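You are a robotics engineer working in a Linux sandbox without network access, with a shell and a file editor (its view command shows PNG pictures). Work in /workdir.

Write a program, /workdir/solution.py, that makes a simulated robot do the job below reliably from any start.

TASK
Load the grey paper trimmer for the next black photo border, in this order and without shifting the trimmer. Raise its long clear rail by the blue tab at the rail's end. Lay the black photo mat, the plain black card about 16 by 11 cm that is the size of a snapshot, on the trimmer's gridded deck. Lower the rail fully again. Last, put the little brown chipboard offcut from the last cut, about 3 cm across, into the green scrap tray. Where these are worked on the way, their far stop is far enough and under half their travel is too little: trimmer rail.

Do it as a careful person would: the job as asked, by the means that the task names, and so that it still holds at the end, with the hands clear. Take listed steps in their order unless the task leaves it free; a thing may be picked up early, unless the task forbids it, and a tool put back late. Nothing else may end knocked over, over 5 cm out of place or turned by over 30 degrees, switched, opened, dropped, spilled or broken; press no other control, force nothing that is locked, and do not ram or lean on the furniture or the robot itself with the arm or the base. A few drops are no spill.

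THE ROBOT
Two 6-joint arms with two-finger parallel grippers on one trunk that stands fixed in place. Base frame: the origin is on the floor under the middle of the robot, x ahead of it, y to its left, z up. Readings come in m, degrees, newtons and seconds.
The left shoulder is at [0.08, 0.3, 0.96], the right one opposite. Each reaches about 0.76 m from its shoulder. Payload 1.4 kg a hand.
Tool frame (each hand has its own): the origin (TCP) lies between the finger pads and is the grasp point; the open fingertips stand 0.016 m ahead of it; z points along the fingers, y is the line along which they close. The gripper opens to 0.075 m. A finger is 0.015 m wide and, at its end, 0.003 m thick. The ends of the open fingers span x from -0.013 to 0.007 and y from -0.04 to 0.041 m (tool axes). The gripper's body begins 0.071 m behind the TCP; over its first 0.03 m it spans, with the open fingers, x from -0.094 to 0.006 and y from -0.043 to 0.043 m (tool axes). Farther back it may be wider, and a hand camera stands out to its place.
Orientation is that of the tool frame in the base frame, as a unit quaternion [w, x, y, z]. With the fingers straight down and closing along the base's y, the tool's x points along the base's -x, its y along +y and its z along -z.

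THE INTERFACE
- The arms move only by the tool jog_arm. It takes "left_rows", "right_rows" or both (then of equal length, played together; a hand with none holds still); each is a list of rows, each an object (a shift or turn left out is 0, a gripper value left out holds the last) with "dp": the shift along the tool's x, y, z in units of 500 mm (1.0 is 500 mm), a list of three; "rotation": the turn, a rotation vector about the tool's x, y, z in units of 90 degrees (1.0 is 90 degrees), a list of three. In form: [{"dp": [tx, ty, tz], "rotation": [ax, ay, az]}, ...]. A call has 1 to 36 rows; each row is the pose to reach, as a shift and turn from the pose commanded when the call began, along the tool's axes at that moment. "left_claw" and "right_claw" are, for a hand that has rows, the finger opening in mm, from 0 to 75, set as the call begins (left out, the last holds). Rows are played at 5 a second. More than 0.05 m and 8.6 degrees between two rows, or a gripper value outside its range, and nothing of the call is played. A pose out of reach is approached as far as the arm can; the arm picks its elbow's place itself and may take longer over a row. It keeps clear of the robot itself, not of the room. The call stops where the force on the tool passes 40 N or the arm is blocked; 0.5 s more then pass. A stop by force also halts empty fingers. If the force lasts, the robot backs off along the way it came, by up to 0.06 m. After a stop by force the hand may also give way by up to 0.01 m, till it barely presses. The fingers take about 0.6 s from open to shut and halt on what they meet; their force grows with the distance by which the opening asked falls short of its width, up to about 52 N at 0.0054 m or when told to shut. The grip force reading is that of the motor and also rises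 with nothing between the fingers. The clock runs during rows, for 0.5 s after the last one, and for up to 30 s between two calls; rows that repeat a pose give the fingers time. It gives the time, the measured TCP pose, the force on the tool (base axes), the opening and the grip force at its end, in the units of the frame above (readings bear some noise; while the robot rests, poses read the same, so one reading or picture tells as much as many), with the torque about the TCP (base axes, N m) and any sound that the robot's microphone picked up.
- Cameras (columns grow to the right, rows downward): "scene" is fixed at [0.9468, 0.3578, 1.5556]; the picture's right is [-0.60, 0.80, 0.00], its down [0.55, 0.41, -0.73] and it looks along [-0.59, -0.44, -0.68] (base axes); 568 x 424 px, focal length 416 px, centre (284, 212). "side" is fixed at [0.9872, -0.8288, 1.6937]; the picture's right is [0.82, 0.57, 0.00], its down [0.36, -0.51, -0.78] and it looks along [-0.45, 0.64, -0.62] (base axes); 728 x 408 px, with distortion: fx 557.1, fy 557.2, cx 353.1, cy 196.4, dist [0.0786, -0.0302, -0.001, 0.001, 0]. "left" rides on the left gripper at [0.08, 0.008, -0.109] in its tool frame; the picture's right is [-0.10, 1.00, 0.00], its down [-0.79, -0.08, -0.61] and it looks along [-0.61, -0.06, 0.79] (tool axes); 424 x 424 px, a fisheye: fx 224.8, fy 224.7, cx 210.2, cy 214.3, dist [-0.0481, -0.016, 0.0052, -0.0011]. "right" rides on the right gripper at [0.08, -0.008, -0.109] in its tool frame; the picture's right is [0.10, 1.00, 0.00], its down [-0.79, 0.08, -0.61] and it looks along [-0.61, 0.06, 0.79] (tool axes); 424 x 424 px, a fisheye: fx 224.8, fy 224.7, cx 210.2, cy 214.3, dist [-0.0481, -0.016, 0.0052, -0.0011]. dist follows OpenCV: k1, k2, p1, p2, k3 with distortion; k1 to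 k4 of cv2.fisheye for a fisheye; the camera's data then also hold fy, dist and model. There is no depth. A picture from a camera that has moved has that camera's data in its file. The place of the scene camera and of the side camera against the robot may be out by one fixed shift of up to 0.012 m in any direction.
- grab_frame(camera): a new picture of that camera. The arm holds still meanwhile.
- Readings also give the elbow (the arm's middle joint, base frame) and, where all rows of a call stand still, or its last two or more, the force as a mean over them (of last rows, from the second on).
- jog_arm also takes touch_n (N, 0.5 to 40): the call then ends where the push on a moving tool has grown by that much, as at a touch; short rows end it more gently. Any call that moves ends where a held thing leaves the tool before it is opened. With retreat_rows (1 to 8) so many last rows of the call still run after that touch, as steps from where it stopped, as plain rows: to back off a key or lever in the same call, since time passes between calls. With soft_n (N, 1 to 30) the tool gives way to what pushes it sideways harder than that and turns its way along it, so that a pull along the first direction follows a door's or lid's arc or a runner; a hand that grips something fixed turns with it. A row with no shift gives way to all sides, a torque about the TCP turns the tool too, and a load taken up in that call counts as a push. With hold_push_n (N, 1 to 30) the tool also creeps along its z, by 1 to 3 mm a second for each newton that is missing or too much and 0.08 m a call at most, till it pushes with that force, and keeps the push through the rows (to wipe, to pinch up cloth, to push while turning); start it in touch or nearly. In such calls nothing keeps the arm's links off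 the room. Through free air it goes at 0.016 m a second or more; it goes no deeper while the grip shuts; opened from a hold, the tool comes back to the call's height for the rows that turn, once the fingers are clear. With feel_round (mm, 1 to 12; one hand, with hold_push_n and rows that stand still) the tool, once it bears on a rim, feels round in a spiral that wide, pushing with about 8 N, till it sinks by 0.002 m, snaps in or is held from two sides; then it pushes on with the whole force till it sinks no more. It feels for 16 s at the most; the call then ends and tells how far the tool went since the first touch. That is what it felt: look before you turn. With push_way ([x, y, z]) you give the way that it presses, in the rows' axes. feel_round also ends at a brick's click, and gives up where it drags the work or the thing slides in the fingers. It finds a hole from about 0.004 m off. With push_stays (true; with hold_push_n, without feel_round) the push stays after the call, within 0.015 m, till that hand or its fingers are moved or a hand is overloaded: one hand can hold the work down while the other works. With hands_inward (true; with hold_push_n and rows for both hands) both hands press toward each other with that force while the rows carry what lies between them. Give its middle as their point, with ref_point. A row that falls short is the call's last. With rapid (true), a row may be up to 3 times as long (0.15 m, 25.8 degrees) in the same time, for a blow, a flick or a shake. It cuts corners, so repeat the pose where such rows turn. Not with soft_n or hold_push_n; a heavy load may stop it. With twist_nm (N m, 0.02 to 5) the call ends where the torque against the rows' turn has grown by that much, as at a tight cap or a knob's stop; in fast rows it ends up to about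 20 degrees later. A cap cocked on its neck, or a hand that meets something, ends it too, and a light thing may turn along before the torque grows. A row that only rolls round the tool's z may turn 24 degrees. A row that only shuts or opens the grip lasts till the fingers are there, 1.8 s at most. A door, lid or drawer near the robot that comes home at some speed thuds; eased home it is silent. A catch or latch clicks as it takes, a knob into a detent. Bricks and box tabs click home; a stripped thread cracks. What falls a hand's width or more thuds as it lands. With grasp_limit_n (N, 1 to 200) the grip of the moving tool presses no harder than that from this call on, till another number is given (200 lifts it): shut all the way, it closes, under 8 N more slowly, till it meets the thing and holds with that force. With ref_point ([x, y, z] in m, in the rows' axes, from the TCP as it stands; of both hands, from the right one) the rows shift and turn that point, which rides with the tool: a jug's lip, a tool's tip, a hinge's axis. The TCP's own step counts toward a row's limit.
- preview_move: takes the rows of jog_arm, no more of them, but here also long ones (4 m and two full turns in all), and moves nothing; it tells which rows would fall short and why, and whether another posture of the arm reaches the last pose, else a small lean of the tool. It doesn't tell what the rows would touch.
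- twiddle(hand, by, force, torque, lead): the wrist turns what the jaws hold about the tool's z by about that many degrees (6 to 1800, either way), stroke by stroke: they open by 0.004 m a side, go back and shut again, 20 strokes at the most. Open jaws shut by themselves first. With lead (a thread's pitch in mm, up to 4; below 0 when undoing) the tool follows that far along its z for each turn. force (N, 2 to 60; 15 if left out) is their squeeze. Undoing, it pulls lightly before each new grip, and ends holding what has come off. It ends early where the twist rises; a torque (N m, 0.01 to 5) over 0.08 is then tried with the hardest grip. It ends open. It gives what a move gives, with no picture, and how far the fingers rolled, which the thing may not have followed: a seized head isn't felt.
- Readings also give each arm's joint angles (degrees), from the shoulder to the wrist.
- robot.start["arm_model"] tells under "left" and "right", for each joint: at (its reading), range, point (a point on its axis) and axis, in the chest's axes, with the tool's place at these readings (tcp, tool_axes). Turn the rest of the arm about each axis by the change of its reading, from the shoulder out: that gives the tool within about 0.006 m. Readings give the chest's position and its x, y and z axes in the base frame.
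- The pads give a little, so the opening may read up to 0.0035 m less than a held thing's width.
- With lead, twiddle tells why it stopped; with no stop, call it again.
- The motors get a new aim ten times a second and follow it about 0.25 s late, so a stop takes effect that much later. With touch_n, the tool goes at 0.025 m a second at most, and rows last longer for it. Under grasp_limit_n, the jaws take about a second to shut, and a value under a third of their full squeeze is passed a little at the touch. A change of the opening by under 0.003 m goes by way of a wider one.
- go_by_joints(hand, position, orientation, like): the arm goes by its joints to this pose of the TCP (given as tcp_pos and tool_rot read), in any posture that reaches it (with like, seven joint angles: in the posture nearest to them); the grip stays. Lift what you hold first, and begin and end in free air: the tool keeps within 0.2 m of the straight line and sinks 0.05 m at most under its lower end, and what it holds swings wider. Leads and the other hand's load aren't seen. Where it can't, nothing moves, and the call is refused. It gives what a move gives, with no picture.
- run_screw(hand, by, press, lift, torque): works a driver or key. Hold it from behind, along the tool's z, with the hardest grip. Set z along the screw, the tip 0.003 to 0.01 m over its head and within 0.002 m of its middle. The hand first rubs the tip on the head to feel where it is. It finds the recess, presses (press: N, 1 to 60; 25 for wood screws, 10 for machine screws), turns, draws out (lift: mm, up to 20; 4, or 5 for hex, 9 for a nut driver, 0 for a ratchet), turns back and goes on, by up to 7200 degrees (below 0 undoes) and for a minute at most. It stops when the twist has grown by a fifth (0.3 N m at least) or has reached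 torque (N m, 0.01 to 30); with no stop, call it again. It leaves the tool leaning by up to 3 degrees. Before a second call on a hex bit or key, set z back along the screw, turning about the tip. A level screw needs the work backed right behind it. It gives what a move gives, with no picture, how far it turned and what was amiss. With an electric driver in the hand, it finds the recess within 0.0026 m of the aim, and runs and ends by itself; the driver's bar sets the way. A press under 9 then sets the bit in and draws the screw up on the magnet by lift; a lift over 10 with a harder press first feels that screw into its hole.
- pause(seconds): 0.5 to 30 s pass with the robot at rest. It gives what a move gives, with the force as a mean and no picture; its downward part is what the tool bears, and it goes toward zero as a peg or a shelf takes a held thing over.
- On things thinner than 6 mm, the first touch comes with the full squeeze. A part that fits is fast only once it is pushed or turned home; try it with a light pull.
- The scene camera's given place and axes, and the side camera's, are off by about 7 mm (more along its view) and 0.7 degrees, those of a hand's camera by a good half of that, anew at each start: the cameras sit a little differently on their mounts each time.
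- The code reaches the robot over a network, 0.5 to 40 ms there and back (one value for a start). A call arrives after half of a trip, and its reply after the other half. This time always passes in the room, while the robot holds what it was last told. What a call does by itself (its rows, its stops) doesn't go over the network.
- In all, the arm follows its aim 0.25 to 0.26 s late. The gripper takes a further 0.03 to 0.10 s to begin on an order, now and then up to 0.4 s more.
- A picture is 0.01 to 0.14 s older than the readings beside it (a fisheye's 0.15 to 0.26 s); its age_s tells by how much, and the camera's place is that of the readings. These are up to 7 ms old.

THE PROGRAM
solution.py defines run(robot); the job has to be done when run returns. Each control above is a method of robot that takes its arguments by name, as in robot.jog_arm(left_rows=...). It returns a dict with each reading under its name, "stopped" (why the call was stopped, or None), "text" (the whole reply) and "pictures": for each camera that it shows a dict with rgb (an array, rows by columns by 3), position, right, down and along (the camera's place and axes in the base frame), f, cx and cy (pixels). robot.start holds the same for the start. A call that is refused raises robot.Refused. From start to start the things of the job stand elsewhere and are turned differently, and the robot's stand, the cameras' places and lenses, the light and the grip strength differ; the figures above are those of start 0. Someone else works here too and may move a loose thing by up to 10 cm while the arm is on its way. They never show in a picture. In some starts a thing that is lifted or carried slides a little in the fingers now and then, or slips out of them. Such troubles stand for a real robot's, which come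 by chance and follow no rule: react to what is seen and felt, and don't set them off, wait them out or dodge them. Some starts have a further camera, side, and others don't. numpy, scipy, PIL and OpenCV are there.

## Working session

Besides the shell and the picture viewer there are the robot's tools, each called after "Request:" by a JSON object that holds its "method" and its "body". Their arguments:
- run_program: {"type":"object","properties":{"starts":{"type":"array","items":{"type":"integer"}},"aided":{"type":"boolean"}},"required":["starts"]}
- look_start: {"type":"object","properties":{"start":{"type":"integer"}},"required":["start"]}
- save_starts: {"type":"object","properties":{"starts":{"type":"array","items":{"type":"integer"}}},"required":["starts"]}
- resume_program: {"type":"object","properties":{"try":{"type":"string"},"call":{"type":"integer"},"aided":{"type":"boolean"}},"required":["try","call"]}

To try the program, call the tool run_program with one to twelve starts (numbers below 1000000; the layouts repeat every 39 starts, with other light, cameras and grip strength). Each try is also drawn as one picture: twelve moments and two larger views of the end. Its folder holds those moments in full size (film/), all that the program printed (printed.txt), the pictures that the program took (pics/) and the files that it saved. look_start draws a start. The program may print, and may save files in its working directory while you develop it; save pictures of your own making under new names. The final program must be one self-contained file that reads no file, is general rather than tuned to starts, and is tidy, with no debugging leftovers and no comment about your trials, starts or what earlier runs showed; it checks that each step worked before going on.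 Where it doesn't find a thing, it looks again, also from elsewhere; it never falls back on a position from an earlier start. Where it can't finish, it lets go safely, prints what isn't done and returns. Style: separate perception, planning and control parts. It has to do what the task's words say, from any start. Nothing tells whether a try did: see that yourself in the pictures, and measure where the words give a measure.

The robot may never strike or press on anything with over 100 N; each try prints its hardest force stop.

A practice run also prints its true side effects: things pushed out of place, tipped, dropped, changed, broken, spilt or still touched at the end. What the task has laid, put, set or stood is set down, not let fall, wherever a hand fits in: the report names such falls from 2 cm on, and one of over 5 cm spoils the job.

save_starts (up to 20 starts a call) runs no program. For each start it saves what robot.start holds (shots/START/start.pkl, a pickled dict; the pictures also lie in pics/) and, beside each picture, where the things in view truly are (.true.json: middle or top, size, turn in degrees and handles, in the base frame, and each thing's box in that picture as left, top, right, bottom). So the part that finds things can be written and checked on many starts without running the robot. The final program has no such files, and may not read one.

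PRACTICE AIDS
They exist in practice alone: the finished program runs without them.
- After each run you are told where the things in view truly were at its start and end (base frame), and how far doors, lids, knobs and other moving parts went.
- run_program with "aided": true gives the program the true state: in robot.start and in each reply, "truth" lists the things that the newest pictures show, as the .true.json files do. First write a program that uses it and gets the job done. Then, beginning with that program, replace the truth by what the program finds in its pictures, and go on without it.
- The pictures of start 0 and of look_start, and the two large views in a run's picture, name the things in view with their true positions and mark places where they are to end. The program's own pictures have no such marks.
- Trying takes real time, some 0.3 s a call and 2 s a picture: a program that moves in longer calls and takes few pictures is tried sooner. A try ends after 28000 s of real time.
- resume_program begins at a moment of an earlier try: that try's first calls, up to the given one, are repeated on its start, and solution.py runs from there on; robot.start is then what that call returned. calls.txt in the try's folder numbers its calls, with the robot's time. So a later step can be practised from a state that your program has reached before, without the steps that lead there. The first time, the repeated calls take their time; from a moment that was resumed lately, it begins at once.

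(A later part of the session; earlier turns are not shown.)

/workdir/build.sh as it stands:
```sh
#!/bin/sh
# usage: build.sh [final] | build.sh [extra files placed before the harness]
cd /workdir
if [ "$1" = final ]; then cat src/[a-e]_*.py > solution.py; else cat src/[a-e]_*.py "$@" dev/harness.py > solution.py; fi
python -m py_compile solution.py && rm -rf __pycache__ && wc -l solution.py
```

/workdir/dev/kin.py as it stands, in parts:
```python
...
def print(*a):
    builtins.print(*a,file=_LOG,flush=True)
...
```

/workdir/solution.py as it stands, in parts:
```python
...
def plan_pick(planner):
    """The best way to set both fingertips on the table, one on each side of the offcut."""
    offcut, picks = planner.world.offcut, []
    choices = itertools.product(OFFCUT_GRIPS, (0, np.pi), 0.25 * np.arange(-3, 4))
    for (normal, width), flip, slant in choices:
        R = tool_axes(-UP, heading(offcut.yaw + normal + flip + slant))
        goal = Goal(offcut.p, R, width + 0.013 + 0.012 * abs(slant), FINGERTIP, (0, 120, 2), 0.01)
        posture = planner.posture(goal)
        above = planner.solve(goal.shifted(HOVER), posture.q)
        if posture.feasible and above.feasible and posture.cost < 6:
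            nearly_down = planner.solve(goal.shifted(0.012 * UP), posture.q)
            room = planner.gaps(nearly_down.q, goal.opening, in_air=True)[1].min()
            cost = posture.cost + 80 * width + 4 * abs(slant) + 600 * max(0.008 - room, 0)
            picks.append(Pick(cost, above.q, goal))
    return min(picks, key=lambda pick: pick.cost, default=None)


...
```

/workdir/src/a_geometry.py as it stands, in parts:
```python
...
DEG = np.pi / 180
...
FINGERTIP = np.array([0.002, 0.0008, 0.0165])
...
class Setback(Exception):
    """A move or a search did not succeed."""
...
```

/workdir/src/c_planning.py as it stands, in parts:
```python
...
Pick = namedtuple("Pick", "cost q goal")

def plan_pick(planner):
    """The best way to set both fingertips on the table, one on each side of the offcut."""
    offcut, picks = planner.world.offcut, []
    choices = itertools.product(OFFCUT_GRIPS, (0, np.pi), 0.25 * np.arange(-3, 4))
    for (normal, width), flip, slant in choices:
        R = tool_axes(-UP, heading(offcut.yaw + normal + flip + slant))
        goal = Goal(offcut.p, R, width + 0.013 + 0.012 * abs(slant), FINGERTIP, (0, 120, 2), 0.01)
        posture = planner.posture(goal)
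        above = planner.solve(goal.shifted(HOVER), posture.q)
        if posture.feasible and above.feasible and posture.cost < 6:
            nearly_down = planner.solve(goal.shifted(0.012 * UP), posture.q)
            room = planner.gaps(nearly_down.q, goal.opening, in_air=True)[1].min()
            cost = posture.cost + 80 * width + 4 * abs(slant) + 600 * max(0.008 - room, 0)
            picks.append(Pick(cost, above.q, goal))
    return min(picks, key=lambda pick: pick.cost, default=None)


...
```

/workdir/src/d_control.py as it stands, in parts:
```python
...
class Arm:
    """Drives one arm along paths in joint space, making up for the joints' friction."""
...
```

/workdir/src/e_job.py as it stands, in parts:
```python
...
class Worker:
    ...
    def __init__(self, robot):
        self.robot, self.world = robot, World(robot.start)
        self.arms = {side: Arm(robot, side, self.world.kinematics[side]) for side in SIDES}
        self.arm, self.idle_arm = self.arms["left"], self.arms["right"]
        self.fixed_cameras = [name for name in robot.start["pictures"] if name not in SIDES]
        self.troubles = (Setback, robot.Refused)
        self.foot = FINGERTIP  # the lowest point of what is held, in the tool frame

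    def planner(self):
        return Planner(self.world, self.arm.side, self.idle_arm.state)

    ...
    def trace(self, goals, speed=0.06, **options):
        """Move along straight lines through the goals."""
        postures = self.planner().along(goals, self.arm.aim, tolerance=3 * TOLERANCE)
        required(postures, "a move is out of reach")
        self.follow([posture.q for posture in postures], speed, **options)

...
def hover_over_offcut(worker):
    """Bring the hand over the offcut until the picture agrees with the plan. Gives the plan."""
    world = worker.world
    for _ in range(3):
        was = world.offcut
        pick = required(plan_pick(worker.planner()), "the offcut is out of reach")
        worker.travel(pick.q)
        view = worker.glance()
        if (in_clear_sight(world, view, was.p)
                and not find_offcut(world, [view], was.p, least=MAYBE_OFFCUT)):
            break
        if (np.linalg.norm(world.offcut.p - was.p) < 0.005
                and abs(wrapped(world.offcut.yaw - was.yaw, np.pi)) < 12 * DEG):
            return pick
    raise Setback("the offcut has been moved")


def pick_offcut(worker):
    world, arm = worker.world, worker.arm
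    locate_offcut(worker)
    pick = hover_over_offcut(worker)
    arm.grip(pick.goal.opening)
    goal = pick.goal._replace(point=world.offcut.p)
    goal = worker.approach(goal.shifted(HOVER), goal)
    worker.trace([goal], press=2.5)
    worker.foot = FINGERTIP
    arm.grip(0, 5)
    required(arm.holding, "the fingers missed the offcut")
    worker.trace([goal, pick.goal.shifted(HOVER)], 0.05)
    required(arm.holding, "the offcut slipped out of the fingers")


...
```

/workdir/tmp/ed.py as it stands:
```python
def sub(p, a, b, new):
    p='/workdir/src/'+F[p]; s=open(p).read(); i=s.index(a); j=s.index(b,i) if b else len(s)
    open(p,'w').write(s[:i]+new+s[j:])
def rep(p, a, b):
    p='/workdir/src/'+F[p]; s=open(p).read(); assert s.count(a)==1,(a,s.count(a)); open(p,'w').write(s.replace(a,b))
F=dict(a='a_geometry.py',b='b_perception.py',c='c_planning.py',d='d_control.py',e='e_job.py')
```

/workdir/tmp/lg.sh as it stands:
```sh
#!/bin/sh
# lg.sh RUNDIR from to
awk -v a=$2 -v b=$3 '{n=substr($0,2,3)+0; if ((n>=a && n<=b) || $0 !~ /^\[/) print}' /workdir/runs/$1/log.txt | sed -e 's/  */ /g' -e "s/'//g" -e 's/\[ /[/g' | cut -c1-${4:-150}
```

View /workdir/tmp/a.png

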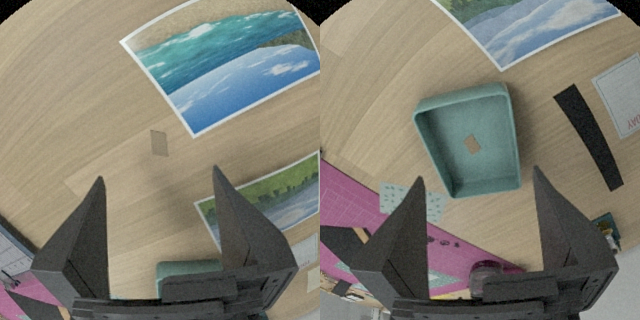

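```bash
cd /workdir/tmp && python - <<'E'
from ed import *
rep('c','''def plan_pick(planner):
    """The best way to set both fingertips on the table, one on each side of the offcut."""
''','''def plan_pick(planner, tried):
    """The best way to set both fingertips on the table, one on each side of the offcut. The
    arm errs alike in like postures, so those of the picks already `tried` are avoided."""
''')
rep('c','''            picks.append(Pick(cost, above.q, goal))
''','''            repeats = sum(np.abs(above.q - pick.q).max() < 45 * DEG for pick in tried)
            picks.append(Pick(cost + repeats, above.q, goal))
''')
rep('e','''        self.foot = FINGERTIP  # the lowest point of what is held, in the tool frame
''','''        self.foot = FINGERTIP  # the lowest point of what is held, in the tool frame
        self.picks = []  # the ways in which the offcut has been reached for so far
''')
rep('e','''plan_pick(worker.planner()), "the offcut''','''plan_pick(worker.planner(), worker.picks), "the offcut''')
rep('e','''    pick = hover_over_offcut(worker)
''','''    pick = hover_over_offcut(worker)
    worker.picks.append(pick)
''')
E
cd /workdir; awk 'length>100' src/*
cat > tmp/miss.py <<'E'

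_grip = Arm.grip; _missed = []
def _grip_missing(self, opening, force=200):
    if force == 5 and len(_missed) < 2:
        _missed.append(1); raise Setback("test miss")
    return _grip(self, opening, force)
Arm.grip = _grip_missing
E
./build.sh tmp/miss.py
```

```text
1991 solution.py
```

Request:
{"method": "run_program", "body": {"starts": [16672,11988,15958], "aided": true}}

```text
start 16672: the program ran to its end; ended at 550 s after 217 calls; force stops 0; side effects: none; picture: runs/064_start16672/film.png
truly, at the start (base frame, m): trimmer rail middle [0.631, -0.037, 0.774], turned to -0.0 degrees (shut 0.0, open 100.0); black photo mat middle [0.453, 0.198, 0.762], its own corners [[0.358, 0.219, 0.76], [0.467, 0.102, 0.76], [0.547, 0.177, 0.76], [0.438, 0.294, 0.76]], 100% lying open; trimmer deck top [0.599, 0.009, 0.771], turned -45.0 degrees; chipboard offcut middle [0.525, 0.243, 0.761], turned 113.0 degrees; green scrap tray middle [0.597, 0.404, 0.775], turned -125.0 degrees; beach snapshot middle [0.318, 0.361, 0.762], its own corners [[0.227, 0.372, 0.76], [0.342, 0.272, 0.76], [0.409, 0.349, 0.76], [0.294, 0.449, 0.761]], 100% lying open; hills snapshot middle [0.463, 0.463, 0.762], its own corners [[0.375, 0.485, 0.76], [0.476, 0.373, 0.76], [0.552, 0.441, 0.76], [0.45, 0.554, 0.76]], 100% lying open; swing-out ruler middle [0.532, 0.098, 0.768], turned to 0.0 degrees (shut 0.0, open 90.0); rubber brayer middle [0.424, 0.601, 0.772], turned -42.0 degrees; journal card middle [0.548, 0.598, 0.761], its own corners [[0.486, 0.585, 0.76], [0.542, 0.534, 0.76], [0.61, 0.61, 0.76], [0.554, 0.661, 0.76]], 100% lying open; paper trimmer middle [0.598, 0.015, 0.77], turned -45.0 degrees; rubber roller middle [0.474, 0.658, 0.776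], turned to -0.1 degrees (shut 0.0, open 360.0); fern card middle [0.756, 0.331, 0.763], its own corners [[0.706, 0.291, 0.76], [0.779, 0.272, 0.763], [0.805, 0.37, 0.762], [0.732, 0.39, 0.76]], 100% lying open; narrow black mat middle [0.633, 0.583, 0.761], its own corners [[0.551, 0.516, 0.76], [0.572, 0.497, 0.76], [0.715, 0.65, 0.76], [0.694, 0.67, 0.76]], 100% lying open; width stop middle [0.725, 0.117, 0.779], slid to 0.0 (shut 0.0, open 0.09)
truly, at the end (base frame, m): trimmer rail middle [0.631, -0.038, 0.774], turned to 0.2 degrees (shut 0.0, open 100.0); black photo mat middle [0.6, 0.006, 0.772], its own corners [[0.615, 0.102, 0.773], [0.505, -0.015, 0.769], [0.585, -0.09, 0.77], [0.695, 0.026, 0.774]], 100% lying open; trimmer deck top [0.599, 0.009, 0.771], turned -45.0 degrees; chipboard offcut middle [0.598, 0.403, 0.765], turned 130.0 degrees; green scrap tray middle [0.597, 0.404, 0.775], turned -125.0 degrees; rubber brayer middle [0.424, 0.601, 0.772], turned -42.0 degrees; beach snapshot middle [0.318, 0.361, 0.762], its own corners [[0.227, 0.372, 0.76], [0.342, 0.272, 0.76], [0.409, 0.349, 0.76], [0.294, 0.449, 0.761]], 100% lying open; hills snapshot middle [0.463, 0.463, 0.762], its own corners [[0.375, 0.485, 0.76], [0.476, 0.373, 0.76], [0.552, 0.441, 0.76], [0.45, 0.554, 0.76]], 100% lying open; rubber roller middle [0.474, 0.658, 0.776], turned to -0.1 degrees (shut 0.0, open 360.0)
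truly, parts that move: trimmer rail turns from 0 (shut) to 100 (open) degrees: -0 at the start, -0 to 98 on the way, 0.2 at the end; swing-out ruler turns from 0 (shut) to 90 (open) degrees: 0 at the start, 0 to 0 on the way, 0 at the end; rubber roller turns from 0 (shut) to 360 (open) degrees: -0.1 at the start, -0.1 to -0.1 on the way, -0.1 at the end; width stop slides from 0 (shut) to 90 (open) mm: 0 at the start, 0 to 0 on the way, 0 at the end

start 11988: the program ran to its end; ended at 450 s after 170 calls; force stops 0; side effects: none; picture: runs/064_start11988/film.png
truly, at the start (base frame, m): trimmer rail middle [0.472, 0.42, 0.774], turned to -0.0 degrees (shut 0.0, open 100.0); black photo mat middle [0.18, 0.46, 0.762], its own corners [[0.098, 0.408, 0.76], [0.258, 0.402, 0.76], [0.262, 0.512, 0.76], [0.102, 0.518, 0.76]], 100% lying open; trimmer deck top [0.417, 0.43, 0.771], turned 0.0 degrees; chipboard offcut middle [0.034, 0.555, 0.761], turned -35.0 degrees; green scrap tray middle [0.182, 0.654, 0.775], turned 174.0 degrees; fern card middle [0.3, 0.768, 0.763], its own corners [[0.293, 0.705, 0.76], [0.359, 0.743, 0.763], [0.308, 0.831, 0.762], [0.242, 0.793, 0.76]], 100% lying open; hills snapshot middle [0.0, 0.655, 0.762], its own corners [[-0.078, 0.608, 0.76], [0.073, 0.6, 0.76], [0.078, 0.702, 0.76], [-0.073, 0.71, 0.76]], 100% lying open; swing-out ruler middle [0.307, 0.445, 0.768], turned to 0.0 degrees (shut 0.0, open 90.0); width stop middle [0.43, 0.595, 0.779], slid to 0.0 (shut 0.0, open 0.09); black feather die-cut middle [0.35, 0.822, 0.763], turned 20.0 degrees; beach snapshot middle [-0.03, 0.48, 0.762], its own corners [[-0.102, 0.424, 0.76], [0.049, 0.434, 0.76], [0.042, 0.536, 0.76], [-0.109, 0.526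, 0.761]], 100% lying open; narrow black mat middle [0.035, 0.86, 0.761], its own corners [[0.024, 0.755, 0.76], [0.053, 0.756, 0.76], [0.046, 0.965, 0.76], [0.017, 0.964, 0.76]], 100% lying open; journal card middle [-0.035, 0.81, 0.761], its own corners [[-0.071, 0.757, 0.76], [0.005, 0.761, 0.76], [0.0, 0.863, 0.76], [-0.076, 0.859, 0.76]], 100% lying open; black compass die-cut middle [0.367, 0.852, 0.763], turned -3.0 degrees; black wheel die-cut middle [0.354, 0.885, 0.763], turned 0.0 degrees; paper trimmer middle [0.412, 0.434, 0.77], turned 0.0 degrees
truly, at the end (base frame, m): trimmer rail middle [0.473, 0.42, 0.774], turned to 0.1 degrees (shut 0.0, open 100.0); black photo mat middle [0.417, 0.359, 0.77], its own corners [[0.493, 0.42, 0.771], [0.333, 0.407, 0.771], [0.342, 0.298, 0.768], [0.501, 0.311, 0.769]], 100% lying open; trimmer deck top [0.417, 0.43, 0.771], turned 0.0 degrees; chipboard offcut middle [0.183, 0.655, 0.765], turned -54.0 degrees; green scrap tray middle [0.182, 0.654, 0.775], turned 174.0 degrees; swing-out ruler middle [0.308, 0.444, 0.768], turned to 0.0 degrees (shut 0.0, open 90.0); width stop middle [0.43, 0.595, 0.779], slid to 0.0 (shut 0.0, open 0.09); paper trimmer middle [0.413, 0.434, 0.77], turned 0.0 degrees; fern card middle [0.3, 0.768, 0.763], its own corners [[0.293, 0.705, 0.76], [0.359, 0.743, 0.763], [0.308, 0.831, 0.762], [0.242, 0.793, 0.76]], 100% lying open
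truly, parts that move: trimmer rail turns from 0 (shut) to 100 (open) degrees: -0 at the start, -0 to 99.3 on the way, 0.1 at the end; swing-out ruler turns from 0 (shut) to 90 (open) degrees: 0 at the start, 0 to 0 on the way, 0 at the end; width stop slides from 0 (shut) to 90 (open) mm: 0 at the start, 0 to 0 on the way, 0 at the end; rubber roller turns from 0 (shut) to 360 (open) degrees: -0.1 at the start, -0.1 to -0.1 on the way, -0.1 at the end

start 15958: the program ran to its end; ended at 498 s after 191 calls; force stops 0; side effects: none; picture: runs/064_start15958/film.png
truly, at the start (base frame, m): trimmer rail middle [0.56, -0.037, 0.774], turned to -0.0 degrees (shut 0.0, open 100.0); black photo mat middle [0.382, 0.198, 0.762], its own corners [[0.287, 0.219, 0.76], [0.396, 0.102, 0.76], [0.477, 0.177, 0.76], [0.368, 0.294, 0.76]], 100% lying open; trimmer deck top [0.528, 0.009, 0.771], turned -45.0 degrees; chipboard offcut middle [0.455, 0.262, 0.761], turned 104.0 degrees; green scrap tray middle [0.512, 0.296, 0.775], turned 135.0 degrees; beach snapshot middle [0.247, 0.361, 0.762], its own corners [[0.157, 0.372, 0.76], [0.271, 0.272, 0.76], [0.338, 0.349, 0.76], [0.224, 0.449, 0.761]], 100% lying open; hills snapshot middle [0.392, 0.463, 0.762], its own corners [[0.304, 0.485, 0.76], [0.405, 0.373, 0.76], [0.481, 0.441, 0.76], [0.38, 0.554, 0.76]], 100% lying open; swing-out ruler middle [0.461, 0.098, 0.768], turned to 0.0 degrees (shut 0.0, open 90.0); rubber brayer middle [0.353, 0.601, 0.772], turned -42.0 degrees; fern card middle [0.685, 0.331, 0.763], its own corners [[0.635, 0.291, 0.76], [0.708, 0.272, 0.763], [0.735, 0.37, 0.762], [0.662, 0.39, 0.76]], 100% lying open; width stop middle [0.654, 0.117, 0.779], slid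 to 0.0 (shut 0.0, open 0.09); journal card middle [0.477, 0.598, 0.761], its own corners [[0.415, 0.585, 0.76], [0.471, 0.534, 0.76], [0.54, 0.61, 0.76], [0.483, 0.661, 0.76]], 100% lying open; paper trimmer middle [0.528, 0.015, 0.77], turned -45.0 degrees; narrow black mat middle [0.562, 0.583, 0.761], its own corners [[0.48, 0.516, 0.76], [0.501, 0.497, 0.76], [0.644, 0.65, 0.76], [0.623, 0.67, 0.76]], 100% lying open; rubber roller middle [0.403, 0.658, 0.776], turned to -0.1 degrees (shut 0.0, open 360.0); black feather die-cut middle [0.758, 0.334, 0.763], turned -25.0 degrees
truly, at the end (base frame, m): trimmer rail middle [0.56, -0.037, 0.774], turned to 0.2 degrees (shut 0.0, open 100.0); black photo mat middle [0.528, 0.01, 0.772], its own corners [[0.538, 0.107, 0.773], [0.434, -0.014, 0.769], [0.517, -0.086, 0.77], [0.622, 0.035, 0.774]], 100% lying open; trimmer deck top [0.528, 0.009, 0.771], turned -45.0 degrees; chipboard offcut middle [0.518, 0.299, 0.765], turned 123.0 degrees; green scrap tray middle [0.521, 0.3, 0.775], turned 136.0 degrees; rubber brayer middle [0.353, 0.601, 0.772], turned -42.0 degrees; hills snapshot middle [0.392, 0.463, 0.762], its own corners [[0.304, 0.485, 0.76], [0.405, 0.373, 0.76], [0.481, 0.441, 0.76], [0.38, 0.554, 0.76]], 100% lying open; beach snapshot middle [0.247, 0.361, 0.762], its own corners [[0.157, 0.372, 0.76], [0.271, 0.272, 0.76], [0.338, 0.349, 0.76], [0.224, 0.449, 0.761]], 100% lying open; rubber roller middle [0.403, 0.658, 0.776], turned to -0.1 degrees (shut 0.0, open 360.0); journal card middle [0.477, 0.598, 0.761], its own corners [[0.415, 0.585, 0.76], [0.471, 0.534, 0.76], [0.54, 0.61, 0.76], [0.483, 0.661, 0.76]], 100% lying open
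truly, parts that move: trimmer rail turns from 0 (shut) to 100 (open) degrees: -0 at the start, -0 to 99.1 on the way, 0.2 at the end; swing-out ruler turns from 0 (shut) to 90 (open) degrees: 0 at the start, 0 to 0 on the way, 0 at the end; width stop slides from 0 (shut) to 90 (open) mm: 0 at the start, 0 to 0 on the way, 0 at the end; rubber roller turns from 0 (shut) to 360 (open) degrees: -0.1 at the start, -0.1 to -0.1 on the way, -0.1 at the end
```

```bash
cd /workdir; ./build.sh final; for r in 16672 15958; do echo == $r; tmp/lg.sh 064_start$r 105 260 125 | grep -E "SETB|plan_pick|TRUE|pick_offcut>trace|pick_offcut>grip.*w [0-9]\.|pick_offcut>grip.*w 1" | sed 's/bin_offcut>pick_offcut>//; s/chipboard //' ; done
```

```text
1908 solution.py
== 16672
[109 297] plan_pick => (1.080, [0. 0.9 1.3 1.1 1.6 2. ], G90) 3.9s
[115 320] trace l tip [-218. 114.3 0.7] miss [-0.8 -0.2 0.4] F [1.8, 0.1, 6.1] w 26.4 0.0 
[115 320] SETBACK test miss
[129 347] plan_pick => (1.080, [0.2 1.1 0.8 1.3 1.5 -1. ], G90) 3.2s
[135 364] trace l tip [-216.7 112.8 1.1] miss [-0.9 -0.6 0.6] F [-0.4, -0.1, 3.7] w 26.7 0.0 
[135 364] SETBACK test miss
[150 392] plan_pick => (1.769, [0.1 1.1 0.8 1.2 1.6 0.2], G90) 4.4s
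[156 411] trace l tip [-217.3 114.2 1.2] miss [-2.1 -1.2 -1.3] F [1.9, -0.9, 3.6] w 34.7 0.1 
[157 413] SETBACK the fingers missed the offcut
[164 425] TRUE offcut {centre: [0.452, 0.239, 0.761], yaw: 174.0, tilt: 0}
[172 439] plan_pick => (1.760, [0.3 0.6 1.6 0.9 1.6 -1.7], G90) 4.0s
[178 458] trace l tip [-266.6 58. 0.9] miss [-0.1 -1.3 0.5] F [0.2, -0.2, 5.9] w 34.7 0.0 
[180 463] trace l tip [-267.2 61.6 46.6] miss [-0.6 1. -1.2] F [0.1, -0.8, -3.1] w 21.1 6.8 
[181 466] SETBACK a move was cut short
[188 481] TRUE offcut {centre: [0.476, 0.195, 0.761], yaw: 102.0, tilt: 0}
[196 494] plan_pick => (2.080, [0.1 0.7 1.5 1. 1.6 2. ], G90) 4.1s
[202 517] trace l tip [-218. 45.3 0.4] miss [-0.6 0.7 0.7] F [-2.8, 0.6, 3.6] w 26.2 0.1 
[204 522] trace l tip [-218. 45.2 46.3] miss [-0.8 0.3 -1.5] F [-0.9, -0.1, -1.9] w 12.8 7.1 
[206 529] TRUE offcut {centre: [0.6, 0.402, 0.806], yaw: 129.0, tilt: 7}
[214 545] TRUE offcut {centre: [0.598, 0.403, 0.765], yaw: 130.0, tilt: 0}
== 15958
[107 300] plan_pick => (4.080, [0.2 0.5 1.8 0.8 1.6 -1.8], G90) 7.4s
[113 322] trace l tip [-231.9 125.1 -1.3] miss [-0.6 -2.2 -1.4] F [-0.8, 0.6, 3.5] w 35.3 0.1 
[113 322] SETBACK test miss
[119 336] TRUE offcut {centre: [0.454, 0.262, 0.761], yaw: 103.0, tilt: 0}
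[127 349] plan_pick => (4.915, [0.2 0.7 1.6 0.9 1.6 -1.1], G90) 6.4s
[133 368] trace l tip [-232.7 127.9 0.5] miss [0.8 -0.5 1. ] F [-1.7, 0.4, 3.3] w 26.6 0.1 
[133 368] SETBACK test miss
[140 383] TRUE green scrap tray {centre: [0.52, 0.299, 0.775], yaw: 136.0, tilt: 0}
[148 396] plan_pick => (2.834, [0.1 0.7 1.5 0.9 1.6 0.1], G90) 7.1s
[155 425] trace l tip [-231.8 126.2 1.5] miss [0.3 -1.2 1.6] F [2.0, -0.5, 2.7] w 35.0 0.0 
[156 428] SETBACK the fingers missed the offcut
[162 440] TRUE offcut {centre: [0.452, 0.262, 0.761], yaw: 119.0, tilt: 0}
[162 440] TRUE green scrap tray {centre: [0.521, 0.3, 0.775], yaw: 136.0, tilt: 0}
[170 453] plan_pick => (2.080, [0.2 0.7 1.5 0.9 1.6 -0.8], G90) 5.3s
[176 471] trace l tip [-232.1 124.2 -0.9] miss [-0. 0.1 -1.3] F [-0.4, -0.3, 4.4] w 26.2 0.0 
[178 476] trace l tip [-233.6 123.4 45.8] miss [-0.4 -0.6 -2.1] F [0.7, -1.1, -2.4] w 12.9 6.6 
[180 480] TRUE offcut {centre: [0.519, 0.299, 0.809], yaw: 123.0, tilt: 0}
[188 494] TRUE offcut {centre: [0.518, 0.299, 0.765], yaw: 123.0, tilt: 0}
```

```bash
cd /workdir; python - <<'E'
import glob,re,collections
res=collections.defaultdict(list)
for f in sorted(glob.glob('runs/0[3-6]*/log.txt')):
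    L=open(f).read().split('\n')
    if len(L)>900: continue
    for i,l in enumerate(L):
        m=re.search(r'pick_offcut>trace\s+l tip \[(.*?)\].*w\s+([\d.]+)\s+([\d.]+)',l)
        if m and float(m[3])<2 and float(m[1].split()[2])<15:
            nxt=' '.join(L[i+1:i+4])
            if 'test' in nxt: continue
            h=re.search(r'pick_offcut>trace.*?w\s+([\d.]+)',nxt)
            out='miss' if 'missed' in nxt else ('slip' if 'SETBACK' in nxt else 'ok')+(str(round(float(h[1]))) if h else '')
            res[round(float(m[2])/1.5)*1.5].append(out)
for k in sorted(res): print(k,dict(collections.Counter(res[k])))
E
```

```text
25.5 {'ok13': 25, 'ok12': 3, 'slip1': 1}
27.0 {'ok13': 42, 'miss': 12, 'ok12': 7}
30.0 {'ok13': 2}
34.5 {'miss': 3, 'ok21': 2}
37.5 {'ok21': 1}
```

```bash
cd /workdir/tmp && python - <<'E'
from ed import *
rep('c','Pick(cost + repeats, above.q, goal)','Pick(cost + 0.3 * repeats, above.q, goal)')
rep('c','posture.cost + 80 * width','posture.cost + 130 * width')
E
cd /workdir; awk 'length>100' src/*; ./build.sh final; diff tmp/solution_063.py solution.py | grep -c '^[<>]'; python -c "print([39*(600+5*i)+l for i,l in enumerate([23,25,26,27,28,29,30,31,32,15,6,10])])"
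```

```text
1908 solution.py
14
[23423, 23620, 23816, 24012, 24208, 24404, 24600, 24796, 24992, 25170, 25356, 25555]
```

Request:
{"method": "run_program", "body": {"starts": [23423,23620,23816,24012,24208,24404,24600,24796,24992,25170,25356,25555]}}

```text
start 23423: the program ran to its end; ended at 317 s after 128 calls; force stops 0; side effects: none; picture: runs/065_start23423/film.png
truly, at the start (base frame, m): trimmer rail middle [0.631, -0.037, 0.774], turned to -0.0 degrees (shut 0.0, open 100.0); black photo mat middle [0.453, 0.198, 0.762], its own corners [[0.358, 0.219, 0.76], [0.467, 0.102, 0.76], [0.547, 0.177, 0.76], [0.438, 0.294, 0.76]], 100% lying open; trimmer deck top [0.599, 0.009, 0.771], turned -45.0 degrees; chipboard offcut middle [0.552, 0.225, 0.761], turned -46.0 degrees; green scrap tray middle [0.623, 0.428, 0.775], turned -137.0 degrees; beach snapshot middle [0.318, 0.361, 0.762], its own corners [[0.227, 0.372, 0.76], [0.342, 0.272, 0.76], [0.409, 0.349, 0.76], [0.294, 0.449, 0.761]], 100% lying open; hills snapshot middle [0.463, 0.463, 0.762], its own corners [[0.375, 0.485, 0.76], [0.476, 0.373, 0.76], [0.552, 0.441, 0.76], [0.45, 0.554, 0.76]], 100% lying open; swing-out ruler middle [0.532, 0.098, 0.768], turned to 0.0 degrees (shut 0.0, open 90.0); rubber brayer middle [0.424, 0.601, 0.772], turned -42.0 degrees; journal card middle [0.548, 0.598, 0.761], its own corners [[0.486, 0.585, 0.76], [0.542, 0.534, 0.76], [0.61, 0.61, 0.76], [0.554, 0.661, 0.76]], 100% lying open; paper trimmer middle [0.598, 0.015, 0.77], turned -45.0 degrees; fern card middle [0.756, 0.331, 0.763], its own corners [[0.706, 0.291, 0.76], [0.779, 0.272, 0.763], [0.805, 0.37, 0.762], [0.732, 0.39, 0.76]], 100% lying open; rubber roller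 middle [0.474, 0.658, 0.776], turned to -0.1 degrees (shut 0.0, open 360.0); width stop middle [0.725, 0.117, 0.779], slid to 0.0 (shut 0.0, open 0.09); narrow black mat middle [0.633, 0.583, 0.761], its own corners [[0.551, 0.516, 0.76], [0.572, 0.497, 0.76], [0.715, 0.65, 0.76], [0.694, 0.67, 0.76]], 100% lying open; black feather die-cut middle [0.828, 0.334, 0.763], turned -25.0 degrees
truly, at the end (base frame, m): trimmer rail middle [0.631, -0.037, 0.774], turned to 0.2 degrees (shut 0.0, open 100.0); black photo mat middle [0.599, 0.005, 0.772], its own corners [[0.615, 0.1, 0.773], [0.504, -0.015, 0.769], [0.583, -0.091, 0.77], [0.694, 0.024, 0.773]], 100% lying open; trimmer deck top [0.599, 0.009, 0.771], turned -45.0 degrees; chipboard offcut middle [0.617, 0.426, 0.765], turned -26.0 degrees; green scrap tray middle [0.623, 0.428, 0.775], turned -137.0 degrees; rubber brayer middle [0.424, 0.601, 0.772], turned -42.0 degrees; beach snapshot middle [0.318, 0.361, 0.762], its own corners [[0.227, 0.372, 0.76], [0.342, 0.272, 0.76], [0.409, 0.349, 0.76], [0.294, 0.449, 0.761]], 100% lying open; hills snapshot middle [0.463, 0.463, 0.762], its own corners [[0.375, 0.485, 0.76], [0.476, 0.373, 0.76], [0.552, 0.441, 0.76], [0.45, 0.554, 0.76]], 100% lying open; rubber roller middle [0.474, 0.658, 0.776], turned to -0.1 degrees (shut 0.0, open 360.0)
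truly, parts that move: trimmer rail turns from 0 (shut) to 100 (open) degrees: -0 at the start, -0 to 98.4 on the way, 0.2 at the end; swing-out ruler turns from 0 (shut) to 90 (open) degrees: 0 at the start, 0 to 0 on the way, 0 at the end; rubber roller turns from 0 (shut) to 360 (open) degrees: -0.1 at the start, -0.1 to -0.1 on the way, -0.1 at the end; width stop slides from 0 (shut) to 90 (open) mm: 0 at the start, 0 to 0 on the way, 0 at the end

start 23620: the program ran to its end; ended at 330 s after 128 calls; force stops 0; side effects: none; picture: runs/065_start23620/film.png
truly, at the start (base frame, m): trimmer rail middle [0.56, -0.037, 0.774], turned to -0.0 degrees (shut 0.0, open 100.0); black photo mat middle [0.382, 0.198, 0.762], its own corners [[0.287, 0.219, 0.76], [0.396, 0.102, 0.76], [0.477, 0.177, 0.76], [0.368, 0.294, 0.76]], 100% lying open; trimmer deck top [0.528, 0.009, 0.771], turned -45.0 degrees; chipboard offcut middle [0.506, 0.248, 0.761], turned -145.0 degrees; green scrap tray middle [0.568, 0.421, 0.775], turned 11.0 degrees; beach snapshot middle [0.247, 0.361, 0.762], its own corners [[0.157, 0.372, 0.76], [0.271, 0.272, 0.76], [0.338, 0.349, 0.76], [0.224, 0.449, 0.761]], 100% lying open; hills snapshot middle [0.392, 0.463, 0.762], its own corners [[0.304, 0.485, 0.76], [0.405, 0.373, 0.76], [0.481, 0.441, 0.76], [0.38, 0.554, 0.76]], 100% lying open; swing-out ruler middle [0.461, 0.098, 0.768], turned to 0.0 degrees (shut 0.0, open 90.0); rubber brayer middle [0.353, 0.601, 0.772], turned -42.0 degrees; fern card middle [0.685, 0.331, 0.763], its own corners [[0.635, 0.291, 0.76], [0.708, 0.272, 0.763], [0.735, 0.37, 0.762], [0.662, 0.39, 0.76]], 100% lying open; width stop middle [0.654, 0.117, 0.779], slid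 to 0.0 (shut 0.0, open 0.09); journal card middle [0.477, 0.598, 0.761], its own corners [[0.415, 0.585, 0.76], [0.471, 0.534, 0.76], [0.54, 0.61, 0.76], [0.483, 0.661, 0.76]], 100% lying open; paper trimmer middle [0.528, 0.015, 0.77], turned -45.0 degrees; narrow black mat middle [0.562, 0.583, 0.761], its own corners [[0.48, 0.516, 0.76], [0.501, 0.497, 0.76], [0.644, 0.65, 0.76], [0.623, 0.67, 0.76]], 100% lying open; rubber roller middle [0.403, 0.658, 0.776], turned to -0.1 degrees (shut 0.0, open 360.0); black feather die-cut middle [0.758, 0.334, 0.763], turned -25.0 degrees
truly, at the end (base frame, m): trimmer rail middle [0.56, -0.037, 0.774], turned to 0.1 degrees (shut 0.0, open 100.0); black photo mat middle [0.528, 0.007, 0.772], its own corners [[0.54, 0.104, 0.773], [0.434, -0.016, 0.769], [0.516, -0.089, 0.77], [0.622, 0.031, 0.774]], 100% lying open; trimmer deck top [0.528, 0.009, 0.771], turned -45.0 degrees; chipboard offcut middle [0.569, 0.426, 0.765], turned -125.0 degrees; green scrap tray middle [0.568, 0.421, 0.775], turned 11.0 degrees; rubber brayer middle [0.353, 0.601, 0.772], turned -42.0 degrees; hills snapshot middle [0.392, 0.463, 0.762], its own corners [[0.304, 0.485, 0.76], [0.405, 0.373, 0.76], [0.481, 0.441, 0.76], [0.38, 0.554, 0.76]], 100% lying open; beach snapshot middle [0.247, 0.361, 0.762], its own corners [[0.157, 0.372, 0.76], [0.271, 0.272, 0.76], [0.338, 0.349, 0.76], [0.224, 0.449, 0.761]], 100% lying open; rubber roller middle [0.403, 0.658, 0.776], turned to -0.1 degrees (shut 0.0, open 360.0); journal card middle [0.477, 0.598, 0.761], its own corners [[0.415, 0.585, 0.76], [0.471, 0.534, 0.76], [0.54, 0.61, 0.76], [0.483, 0.661, 0.76]], 100% lying open
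truly, parts that move: trimmer rail turns from 0 (shut) to 100 (open) degrees: -0 at the start, -0 to 99.4 on the way, 0.1 at the end; swing-out ruler turns from 0 (shut) to 90 (open) degrees: 0 at the start, 0 to 0 on the way, 0 at the end; width stop slides from 0 (shut) to 90 (open) mm: 0 at the start, 0 to 0 on the way, 0 at the end; rubber roller turns from 0 (shut) to 360 (open) degrees: -0.1 at the start, -0.1 to -0.1 on the way, -0.1 at the end

start 23816: the program ran to its end; ended at 323 s after 128 calls; force stops 0; side effects: none; picture: runs/065_start23816/film.png
truly, at the start (base frame, m): trimmer rail middle [0.631, -0.037, 0.774], turned to -0.0 degrees (shut 0.0, open 100.0); black photo mat middle [0.453, 0.198, 0.762], its own corners [[0.358, 0.219, 0.76], [0.467, 0.102, 0.76], [0.547, 0.177, 0.76], [0.438, 0.294, 0.76]], 100% lying open; trimmer deck top [0.599, 0.009, 0.771], turned -45.0 degrees; chipboard offcut middle [0.437, 0.348, 0.761], turned 144.0 degrees; green scrap tray middle [0.652, 0.395, 0.775], turned -145.0 degrees; beach snapshot middle [0.318, 0.361, 0.762], its own corners [[0.227, 0.372, 0.76], [0.342, 0.272, 0.76], [0.409, 0.349, 0.76], [0.294, 0.449, 0.761]], 100% lying open; hills snapshot middle [0.463, 0.463, 0.762], its own corners [[0.375, 0.485, 0.76], [0.476, 0.373, 0.76], [0.552, 0.441, 0.76], [0.45, 0.554, 0.76]], 100% lying open; swing-out ruler middle [0.532, 0.098, 0.768], turned to 0.0 degrees (shut 0.0, open 90.0); rubber brayer middle [0.424, 0.601, 0.772], turned -42.0 degrees; journal card middle [0.548, 0.598, 0.761], its own corners [[0.486, 0.585, 0.76], [0.542, 0.534, 0.76], [0.61, 0.61, 0.76], [0.554, 0.661, 0.76]], 100% lying open; paper trimmer middle [0.598, 0.015, 0.77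], turned -45.0 degrees; fern card middle [0.756, 0.331, 0.763], its own corners [[0.706, 0.291, 0.76], [0.779, 0.272, 0.763], [0.805, 0.37, 0.762], [0.732, 0.39, 0.76]], 100% lying open; rubber roller middle [0.474, 0.658, 0.776], turned to -0.1 degrees (shut 0.0, open 360.0); narrow black mat middle [0.633, 0.583, 0.761], its own corners [[0.551, 0.516, 0.76], [0.572, 0.497, 0.76], [0.715, 0.65, 0.76], [0.694, 0.67, 0.76]], 100% lying open; width stop middle [0.725, 0.117, 0.779], slid to 0.0 (shut 0.0, open 0.09); black feather die-cut middle [0.828, 0.334, 0.763], turned -25.0 degrees
truly, at the end (base frame, m): trimmer rail middle [0.631, -0.037, 0.774], turned to 0.1 degrees (shut 0.0, open 100.0); black photo mat middle [0.6, 0.008, 0.772], its own corners [[0.614, 0.104, 0.773], [0.506, -0.014, 0.769], [0.586, -0.088, 0.77], [0.695, 0.029, 0.774]], 100% lying open; trimmer deck top [0.599, 0.009, 0.771], turned -45.0 degrees; chipboard offcut middle [0.647, 0.396, 0.765], turned 142.0 degrees; green scrap tray middle [0.652, 0.395, 0.775], turned -146.0 degrees; rubber brayer middle [0.424, 0.601, 0.772], turned -42.0 degrees; beach snapshot middle [0.318, 0.361, 0.762], its own corners [[0.227, 0.372, 0.76], [0.342, 0.272, 0.76], [0.409, 0.349, 0.76], [0.294, 0.449, 0.761]], 100% lying open; hills snapshot middle [0.463, 0.463, 0.762], its own corners [[0.375, 0.485, 0.76], [0.476, 0.373, 0.76], [0.552, 0.441, 0.76], [0.45, 0.554, 0.76]], 100% lying open; rubber roller middle [0.474, 0.658, 0.776], turned to -0.1 degrees (shut 0.0, open 360.0)
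truly, parts that move: trimmer rail turns from 0 (shut) to 100 (open) degrees: -0 at the start, -0 to 98.6 on the way, 0.1 at the end; swing-out ruler turns from 0 (shut) to 90 (open) degrees: 0 at the start, 0 to 0 on the way, 0 at the end; rubber roller turns from 0 (shut) to 360 (open) degrees: -0.1 at the start, -0.1 to -0.1 on the way, -0.1 at the end; width stop slides from 0 (shut) to 90 (open) mm: 0 at the start, 0 to 0 on the way, 0 at the end

start 24012: the program ran to its end; ended at 433 s after 162 calls; force stops 0; side effects: none; picture: runs/065_start24012/film.png
truly, at the start (base frame, m): trimmer rail middle [0.56, -0.108, 0.774], turned to -0.0 degrees (shut 0.0, open 100.0); black photo mat middle [0.382, 0.127, 0.762], its own corners [[0.287, 0.148, 0.76], [0.396, 0.031, 0.76], [0.477, 0.106, 0.76], [0.368, 0.223, 0.76]], 100% lying open; trimmer deck top [0.528, -0.061, 0.771], turned -45.0 degrees; chipboard offcut middle [0.31, 0.204, 0.761], turned -45.0 degrees; green scrap tray middle [0.504, 0.279, 0.775], turned -157.0 degrees; hills snapshot middle [0.392, 0.392, 0.762], its own corners [[0.304, 0.415, 0.76], [0.405, 0.302, 0.76], [0.481, 0.37, 0.76], [0.38, 0.483, 0.76]], 100% lying open; beach snapshot middle [0.247, 0.29, 0.762], its own corners [[0.157, 0.301, 0.76], [0.271, 0.202, 0.76], [0.338, 0.279, 0.76], [0.224, 0.378, 0.761]], 100% lying open; rubber brayer middle [0.353, 0.531, 0.772], turned -42.0 degrees; journal card middle [0.477, 0.527, 0.761], its own corners [[0.415, 0.515, 0.76], [0.471, 0.464, 0.76], [0.54, 0.539, 0.76], [0.483, 0.59, 0.76]], 100% lying open; narrow black mat middle [0.562, 0.513, 0.761], its own corners [[0.48, 0.446, 0.76], [0.501, 0.426, 0.76], [0.644, 0.579, 0.76], [0.623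, 0.599, 0.76]], 100% lying open; paper trimmer middle [0.528, -0.055, 0.77], turned -45.0 degrees; rubber roller middle [0.403, 0.587, 0.776], turned to -0.1 degrees (shut 0.0, open 360.0); swing-out ruler middle [0.461, 0.027, 0.768], turned to 0.0 degrees (shut 0.0, open 90.0); fern card middle [0.685, 0.26, 0.763], its own corners [[0.635, 0.221, 0.76], [0.708, 0.201, 0.763], [0.735, 0.3, 0.762], [0.662, 0.319, 0.76]], 100% lying open; width stop middle [0.654, 0.046, 0.779], slid to 0.0 (shut 0.0, open 0.09); black feather die-cut middle [0.758, 0.263, 0.763], turned -25.0 degrees
truly, at the end (base frame, m): trimmer rail middle [0.56, -0.108, 0.774], turned to 0.2 degrees (shut 0.0, open 100.0); black photo mat middle [0.53, -0.062, 0.772], its own corners [[0.546, 0.034, 0.774], [0.435, -0.081, 0.77], [0.515, -0.157, 0.77], [0.625, -0.042, 0.774]], 100% lying open; trimmer deck top [0.528, -0.062, 0.771], turned -45.0 degrees; chipboard offcut middle [0.502, 0.279, 0.765], turned -28.0 degrees; green scrap tray middle [0.504, 0.279, 0.775], turned -157.0 degrees; rubber brayer middle [0.353, 0.531, 0.772], turned -42.0 degrees; rubber roller middle [0.403, 0.587, 0.776], turned to -0.1 degrees (shut 0.0, open 360.0); hills snapshot middle [0.392, 0.392, 0.762], its own corners [[0.304, 0.415, 0.76], [0.405, 0.302, 0.76], [0.481, 0.37, 0.76], [0.38, 0.483, 0.76]], 100% lying open; journal card middle [0.477, 0.527, 0.761], its own corners [[0.415, 0.515, 0.76], [0.471, 0.464, 0.76], [0.54, 0.539, 0.76], [0.483, 0.59, 0.76]], 100% lying open; beach snapshot middle [0.247, 0.29, 0.762], its own corners [[0.157, 0.301, 0.76], [0.271, 0.202, 0.76], [0.338, 0.279, 0.76], [0.224, 0.378, 0.761]], 100% lying open
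truly, parts that move: trimmer rail turns from 0 (shut) to 100 (open) degrees: -0 at the start, -0 to 99.1 on the way, 0.2 at the end; rubber roller turns from 0 (shut) to 360 (open) degrees: -0.1 at the start, -0.1 to -0.1 on the way, -0.1 at the end; swing-out ruler turns from 0 (shut) to 90 (open) degrees: 0 at the start, 0 to 0 on the way, 0 at the end; width stop slides from 0 (shut) to 90 (open) mm: 0 at the start, 0 to 0 on the way, 0 at the end

start 24208: the program ran to its end; ended at 319 s after 131 calls; force stops 0; side effects: none; picture: runs/065_start24208/film.png
truly, at the start (base frame, m): trimmer rail middle [0.595, -0.072, 0.774], turned to -0.0 degrees (shut 0.0, open 100.0); black photo mat middle [0.417, 0.163, 0.762], its own corners [[0.323, 0.183, 0.76], [0.432, 0.067, 0.76], [0.512, 0.142, 0.76], [0.403, 0.258, 0.76]], 100% lying open; trimmer deck top [0.563, -0.026, 0.771], turned -45.0 degrees; chipboard offcut middle [0.529, 0.151, 0.761], turned -52.0 degrees; green scrap tray middle [0.523, 0.277, 0.775], turned -135.0 degrees; beach snapshot middle [0.283, 0.325, 0.762], its own corners [[0.192, 0.337, 0.76], [0.307, 0.237, 0.76], [0.374, 0.314, 0.76], [0.259, 0.414, 0.761]], 100% lying open; hills snapshot middle [0.428, 0.428, 0.762], its own corners [[0.339, 0.45, 0.76], [0.441, 0.337, 0.76], [0.516, 0.405, 0.76], [0.415, 0.518, 0.76]], 100% lying open; rubber brayer middle [0.388, 0.566, 0.772], turned -42.0 degrees; swing-out ruler middle [0.496, 0.062, 0.768], turned to 0.0 degrees (shut 0.0, open 90.0); journal card middle [0.513, 0.562, 0.761], its own corners [[0.45, 0.55, 0.76], [0.506, 0.499, 0.76], [0.575, 0.575, 0.76], [0.519, 0.625, 0.76]], 100% lying open; paper trimmer middle [0.563, -0.02, 0.77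], turned -45.0 degrees; narrow black mat middle [0.597, 0.548, 0.761], its own corners [[0.515, 0.481, 0.76], [0.536, 0.461, 0.76], [0.68, 0.615, 0.76], [0.659, 0.635, 0.76]], 100% lying open; rubber roller middle [0.438, 0.622, 0.776], turned to -0.1 degrees (shut 0.0, open 360.0); fern card middle [0.72, 0.296, 0.763], its own corners [[0.671, 0.256, 0.76], [0.744, 0.236, 0.763], [0.77, 0.335, 0.762], [0.697, 0.355, 0.76]], 100% lying open; width stop middle [0.689, 0.081, 0.779], slid to 0.0 (shut 0.0, open 0.09); black feather die-cut middle [0.793, 0.298, 0.763], turned -25.0 degrees
truly, at the end (base frame, m): trimmer rail middle [0.595, -0.073, 0.774], turned to 0.1 degrees (shut 0.0, open 100.0); black photo mat middle [0.564, -0.029, 0.772], its own corners [[0.578, 0.067, 0.773], [0.469, -0.05, 0.769], [0.549, -0.125, 0.77], [0.659, -0.008, 0.774]], 100% lying open; trimmer deck top [0.564, -0.026, 0.771], turned -45.0 degrees; chipboard offcut middle [0.584, 0.329, 0.765], turned -32.0 degrees; green scrap tray middle [0.584, 0.33, 0.775], turned -135.0 degrees; rubber brayer middle [0.388, 0.566, 0.772], turned -42.0 degrees; rubber roller middle [0.438, 0.622, 0.776], turned to -0.1 degrees (shut 0.0, open 360.0); hills snapshot middle [0.428, 0.428, 0.762], its own corners [[0.339, 0.45, 0.76], [0.441, 0.337, 0.76], [0.516, 0.405, 0.76], [0.415, 0.518, 0.76]], 100% lying open; beach snapshot middle [0.283, 0.325, 0.762], its own corners [[0.192, 0.337, 0.76], [0.307, 0.237, 0.76], [0.374, 0.314, 0.76], [0.259, 0.414, 0.761]], 100% lying open; journal card middle [0.513, 0.562, 0.761], its own corners [[0.45, 0.55, 0.76], [0.506, 0.499, 0.76], [0.575, 0.575, 0.76], [0.519, 0.625, 0.76]], 100% lying open
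truly, parts that move: trimmer rail turns from 0 (shut) to 100 (open) degrees: -0 at the start, -0 to 99.7 on the way, 0.1 at the end; swing-out ruler turns from 0 (shut) to 90 (open) degrees: 0 at the start, 0 to 0 on the way, 0 at the end; rubber roller turns from 0 (shut) to 360 (open) degrees: -0.1 at the start, -0.1 to -0.1 on the way, -0.1 at the end; width stop slides from 0 (shut) to 90 (open) mm: 0 at the start, 0 to 0 on the way, 0 at the end

start 24404: the program ran to its end; ended at 330 s after 128 calls; force stops 0; side effects: none; picture: runs/065_start24404/film.png
truly, at the start (base frame, m): trimmer rail middle [0.631, -0.037, 0.774], turned to -0.0 degrees (shut 0.0, open 100.0); black photo mat middle [0.453, 0.198, 0.762], its own corners [[0.358, 0.219, 0.76], [0.467, 0.102, 0.76], [0.547, 0.177, 0.76], [0.438, 0.294, 0.76]], 100% lying open; trimmer deck top [0.599, 0.009, 0.771], turned -45.0 degrees; chipboard offcut middle [0.539, 0.283, 0.761], turned -113.0 degrees; green scrap tray middle [0.617, 0.408, 0.775], turned -112.0 degrees; beach snapshot middle [0.318, 0.361, 0.762], its own corners [[0.227, 0.372, 0.76], [0.342, 0.272, 0.76], [0.409, 0.349, 0.76], [0.294, 0.449, 0.761]], 100% lying open; hills snapshot middle [0.463, 0.463, 0.762], its own corners [[0.375, 0.485, 0.76], [0.476, 0.373, 0.76], [0.552, 0.441, 0.76], [0.45, 0.554, 0.76]], 100% lying open; swing-out ruler middle [0.532, 0.098, 0.768], turned to 0.0 degrees (shut 0.0, open 90.0); rubber brayer middle [0.424, 0.601, 0.772], turned -42.0 degrees; journal card middle [0.548, 0.598, 0.761], its own corners [[0.486, 0.585, 0.76], [0.542, 0.534, 0.76], [0.61, 0.61, 0.76], [0.554, 0.661, 0.76]], 100% lying open; paper trimmer middle [0.598, 0.015, 0.77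], turned -45.0 degrees; fern card middle [0.756, 0.331, 0.763], its own corners [[0.706, 0.291, 0.76], [0.779, 0.272, 0.763], [0.805, 0.37, 0.762], [0.732, 0.39, 0.76]], 100% lying open; rubber roller middle [0.474, 0.658, 0.776], turned to -0.1 degrees (shut 0.0, open 360.0); width stop middle [0.725, 0.117, 0.779], slid to 0.0 (shut 0.0, open 0.09); narrow black mat middle [0.633, 0.583, 0.761], its own corners [[0.551, 0.516, 0.76], [0.572, 0.497, 0.76], [0.715, 0.65, 0.76], [0.694, 0.67, 0.76]], 100% lying open; black feather die-cut middle [0.828, 0.334, 0.763], turned -25.0 degrees
truly, at the end (base frame, m): trimmer rail middle [0.631, -0.037, 0.774], turned to 0.1 degrees (shut 0.0, open 100.0); black photo mat middle [0.602, 0.009, 0.772], its own corners [[0.617, 0.104, 0.774], [0.507, -0.012, 0.77], [0.587, -0.087, 0.77], [0.697, 0.029, 0.774]], 100% lying open; trimmer deck top [0.599, 0.009, 0.771], turned -45.0 degrees; chipboard offcut middle [0.615, 0.41, 0.765], turned -101.0 degrees; green scrap tray middle [0.617, 0.408, 0.775], turned -112.0 degrees; rubber brayer middle [0.424, 0.601, 0.772], turned -42.0 degrees; beach snapshot middle [0.318, 0.361, 0.762], its own corners [[0.227, 0.372, 0.76], [0.342, 0.272, 0.76], [0.409, 0.349, 0.76], [0.294, 0.449, 0.761]], 100% lying open; hills snapshot middle [0.463, 0.463, 0.762], its own corners [[0.375, 0.485, 0.76], [0.476, 0.373, 0.76], [0.552, 0.441, 0.76], [0.45, 0.554, 0.76]], 100% lying open; rubber roller middle [0.474, 0.658, 0.776], turned to -0.1 degrees (shut 0.0, open 360.0)
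truly, parts that move: trimmer rail turns from 0 (shut) to 100 (open) degrees: -0 at the start, -0 to 99.2 on the way, 0.1 at the end; swing-out ruler turns from 0 (shut) to 90 (open) degrees: 0 at the start, 0 to 0 on the way, 0 at the end; rubber roller turns from 0 (shut) to 360 (open) degrees: -0.1 at the start, -0.1 to -0.1 on the way, -0.1 at the end; width stop slides from 0 (shut) to 90 (open) mm: 0 at the start, 0 to 0 on the way, 0 at the end

start 24600: the program ran to its end; ended at 318 s after 127 calls; force stops 0; side effects: none; picture: runs/065_start24600/film.png
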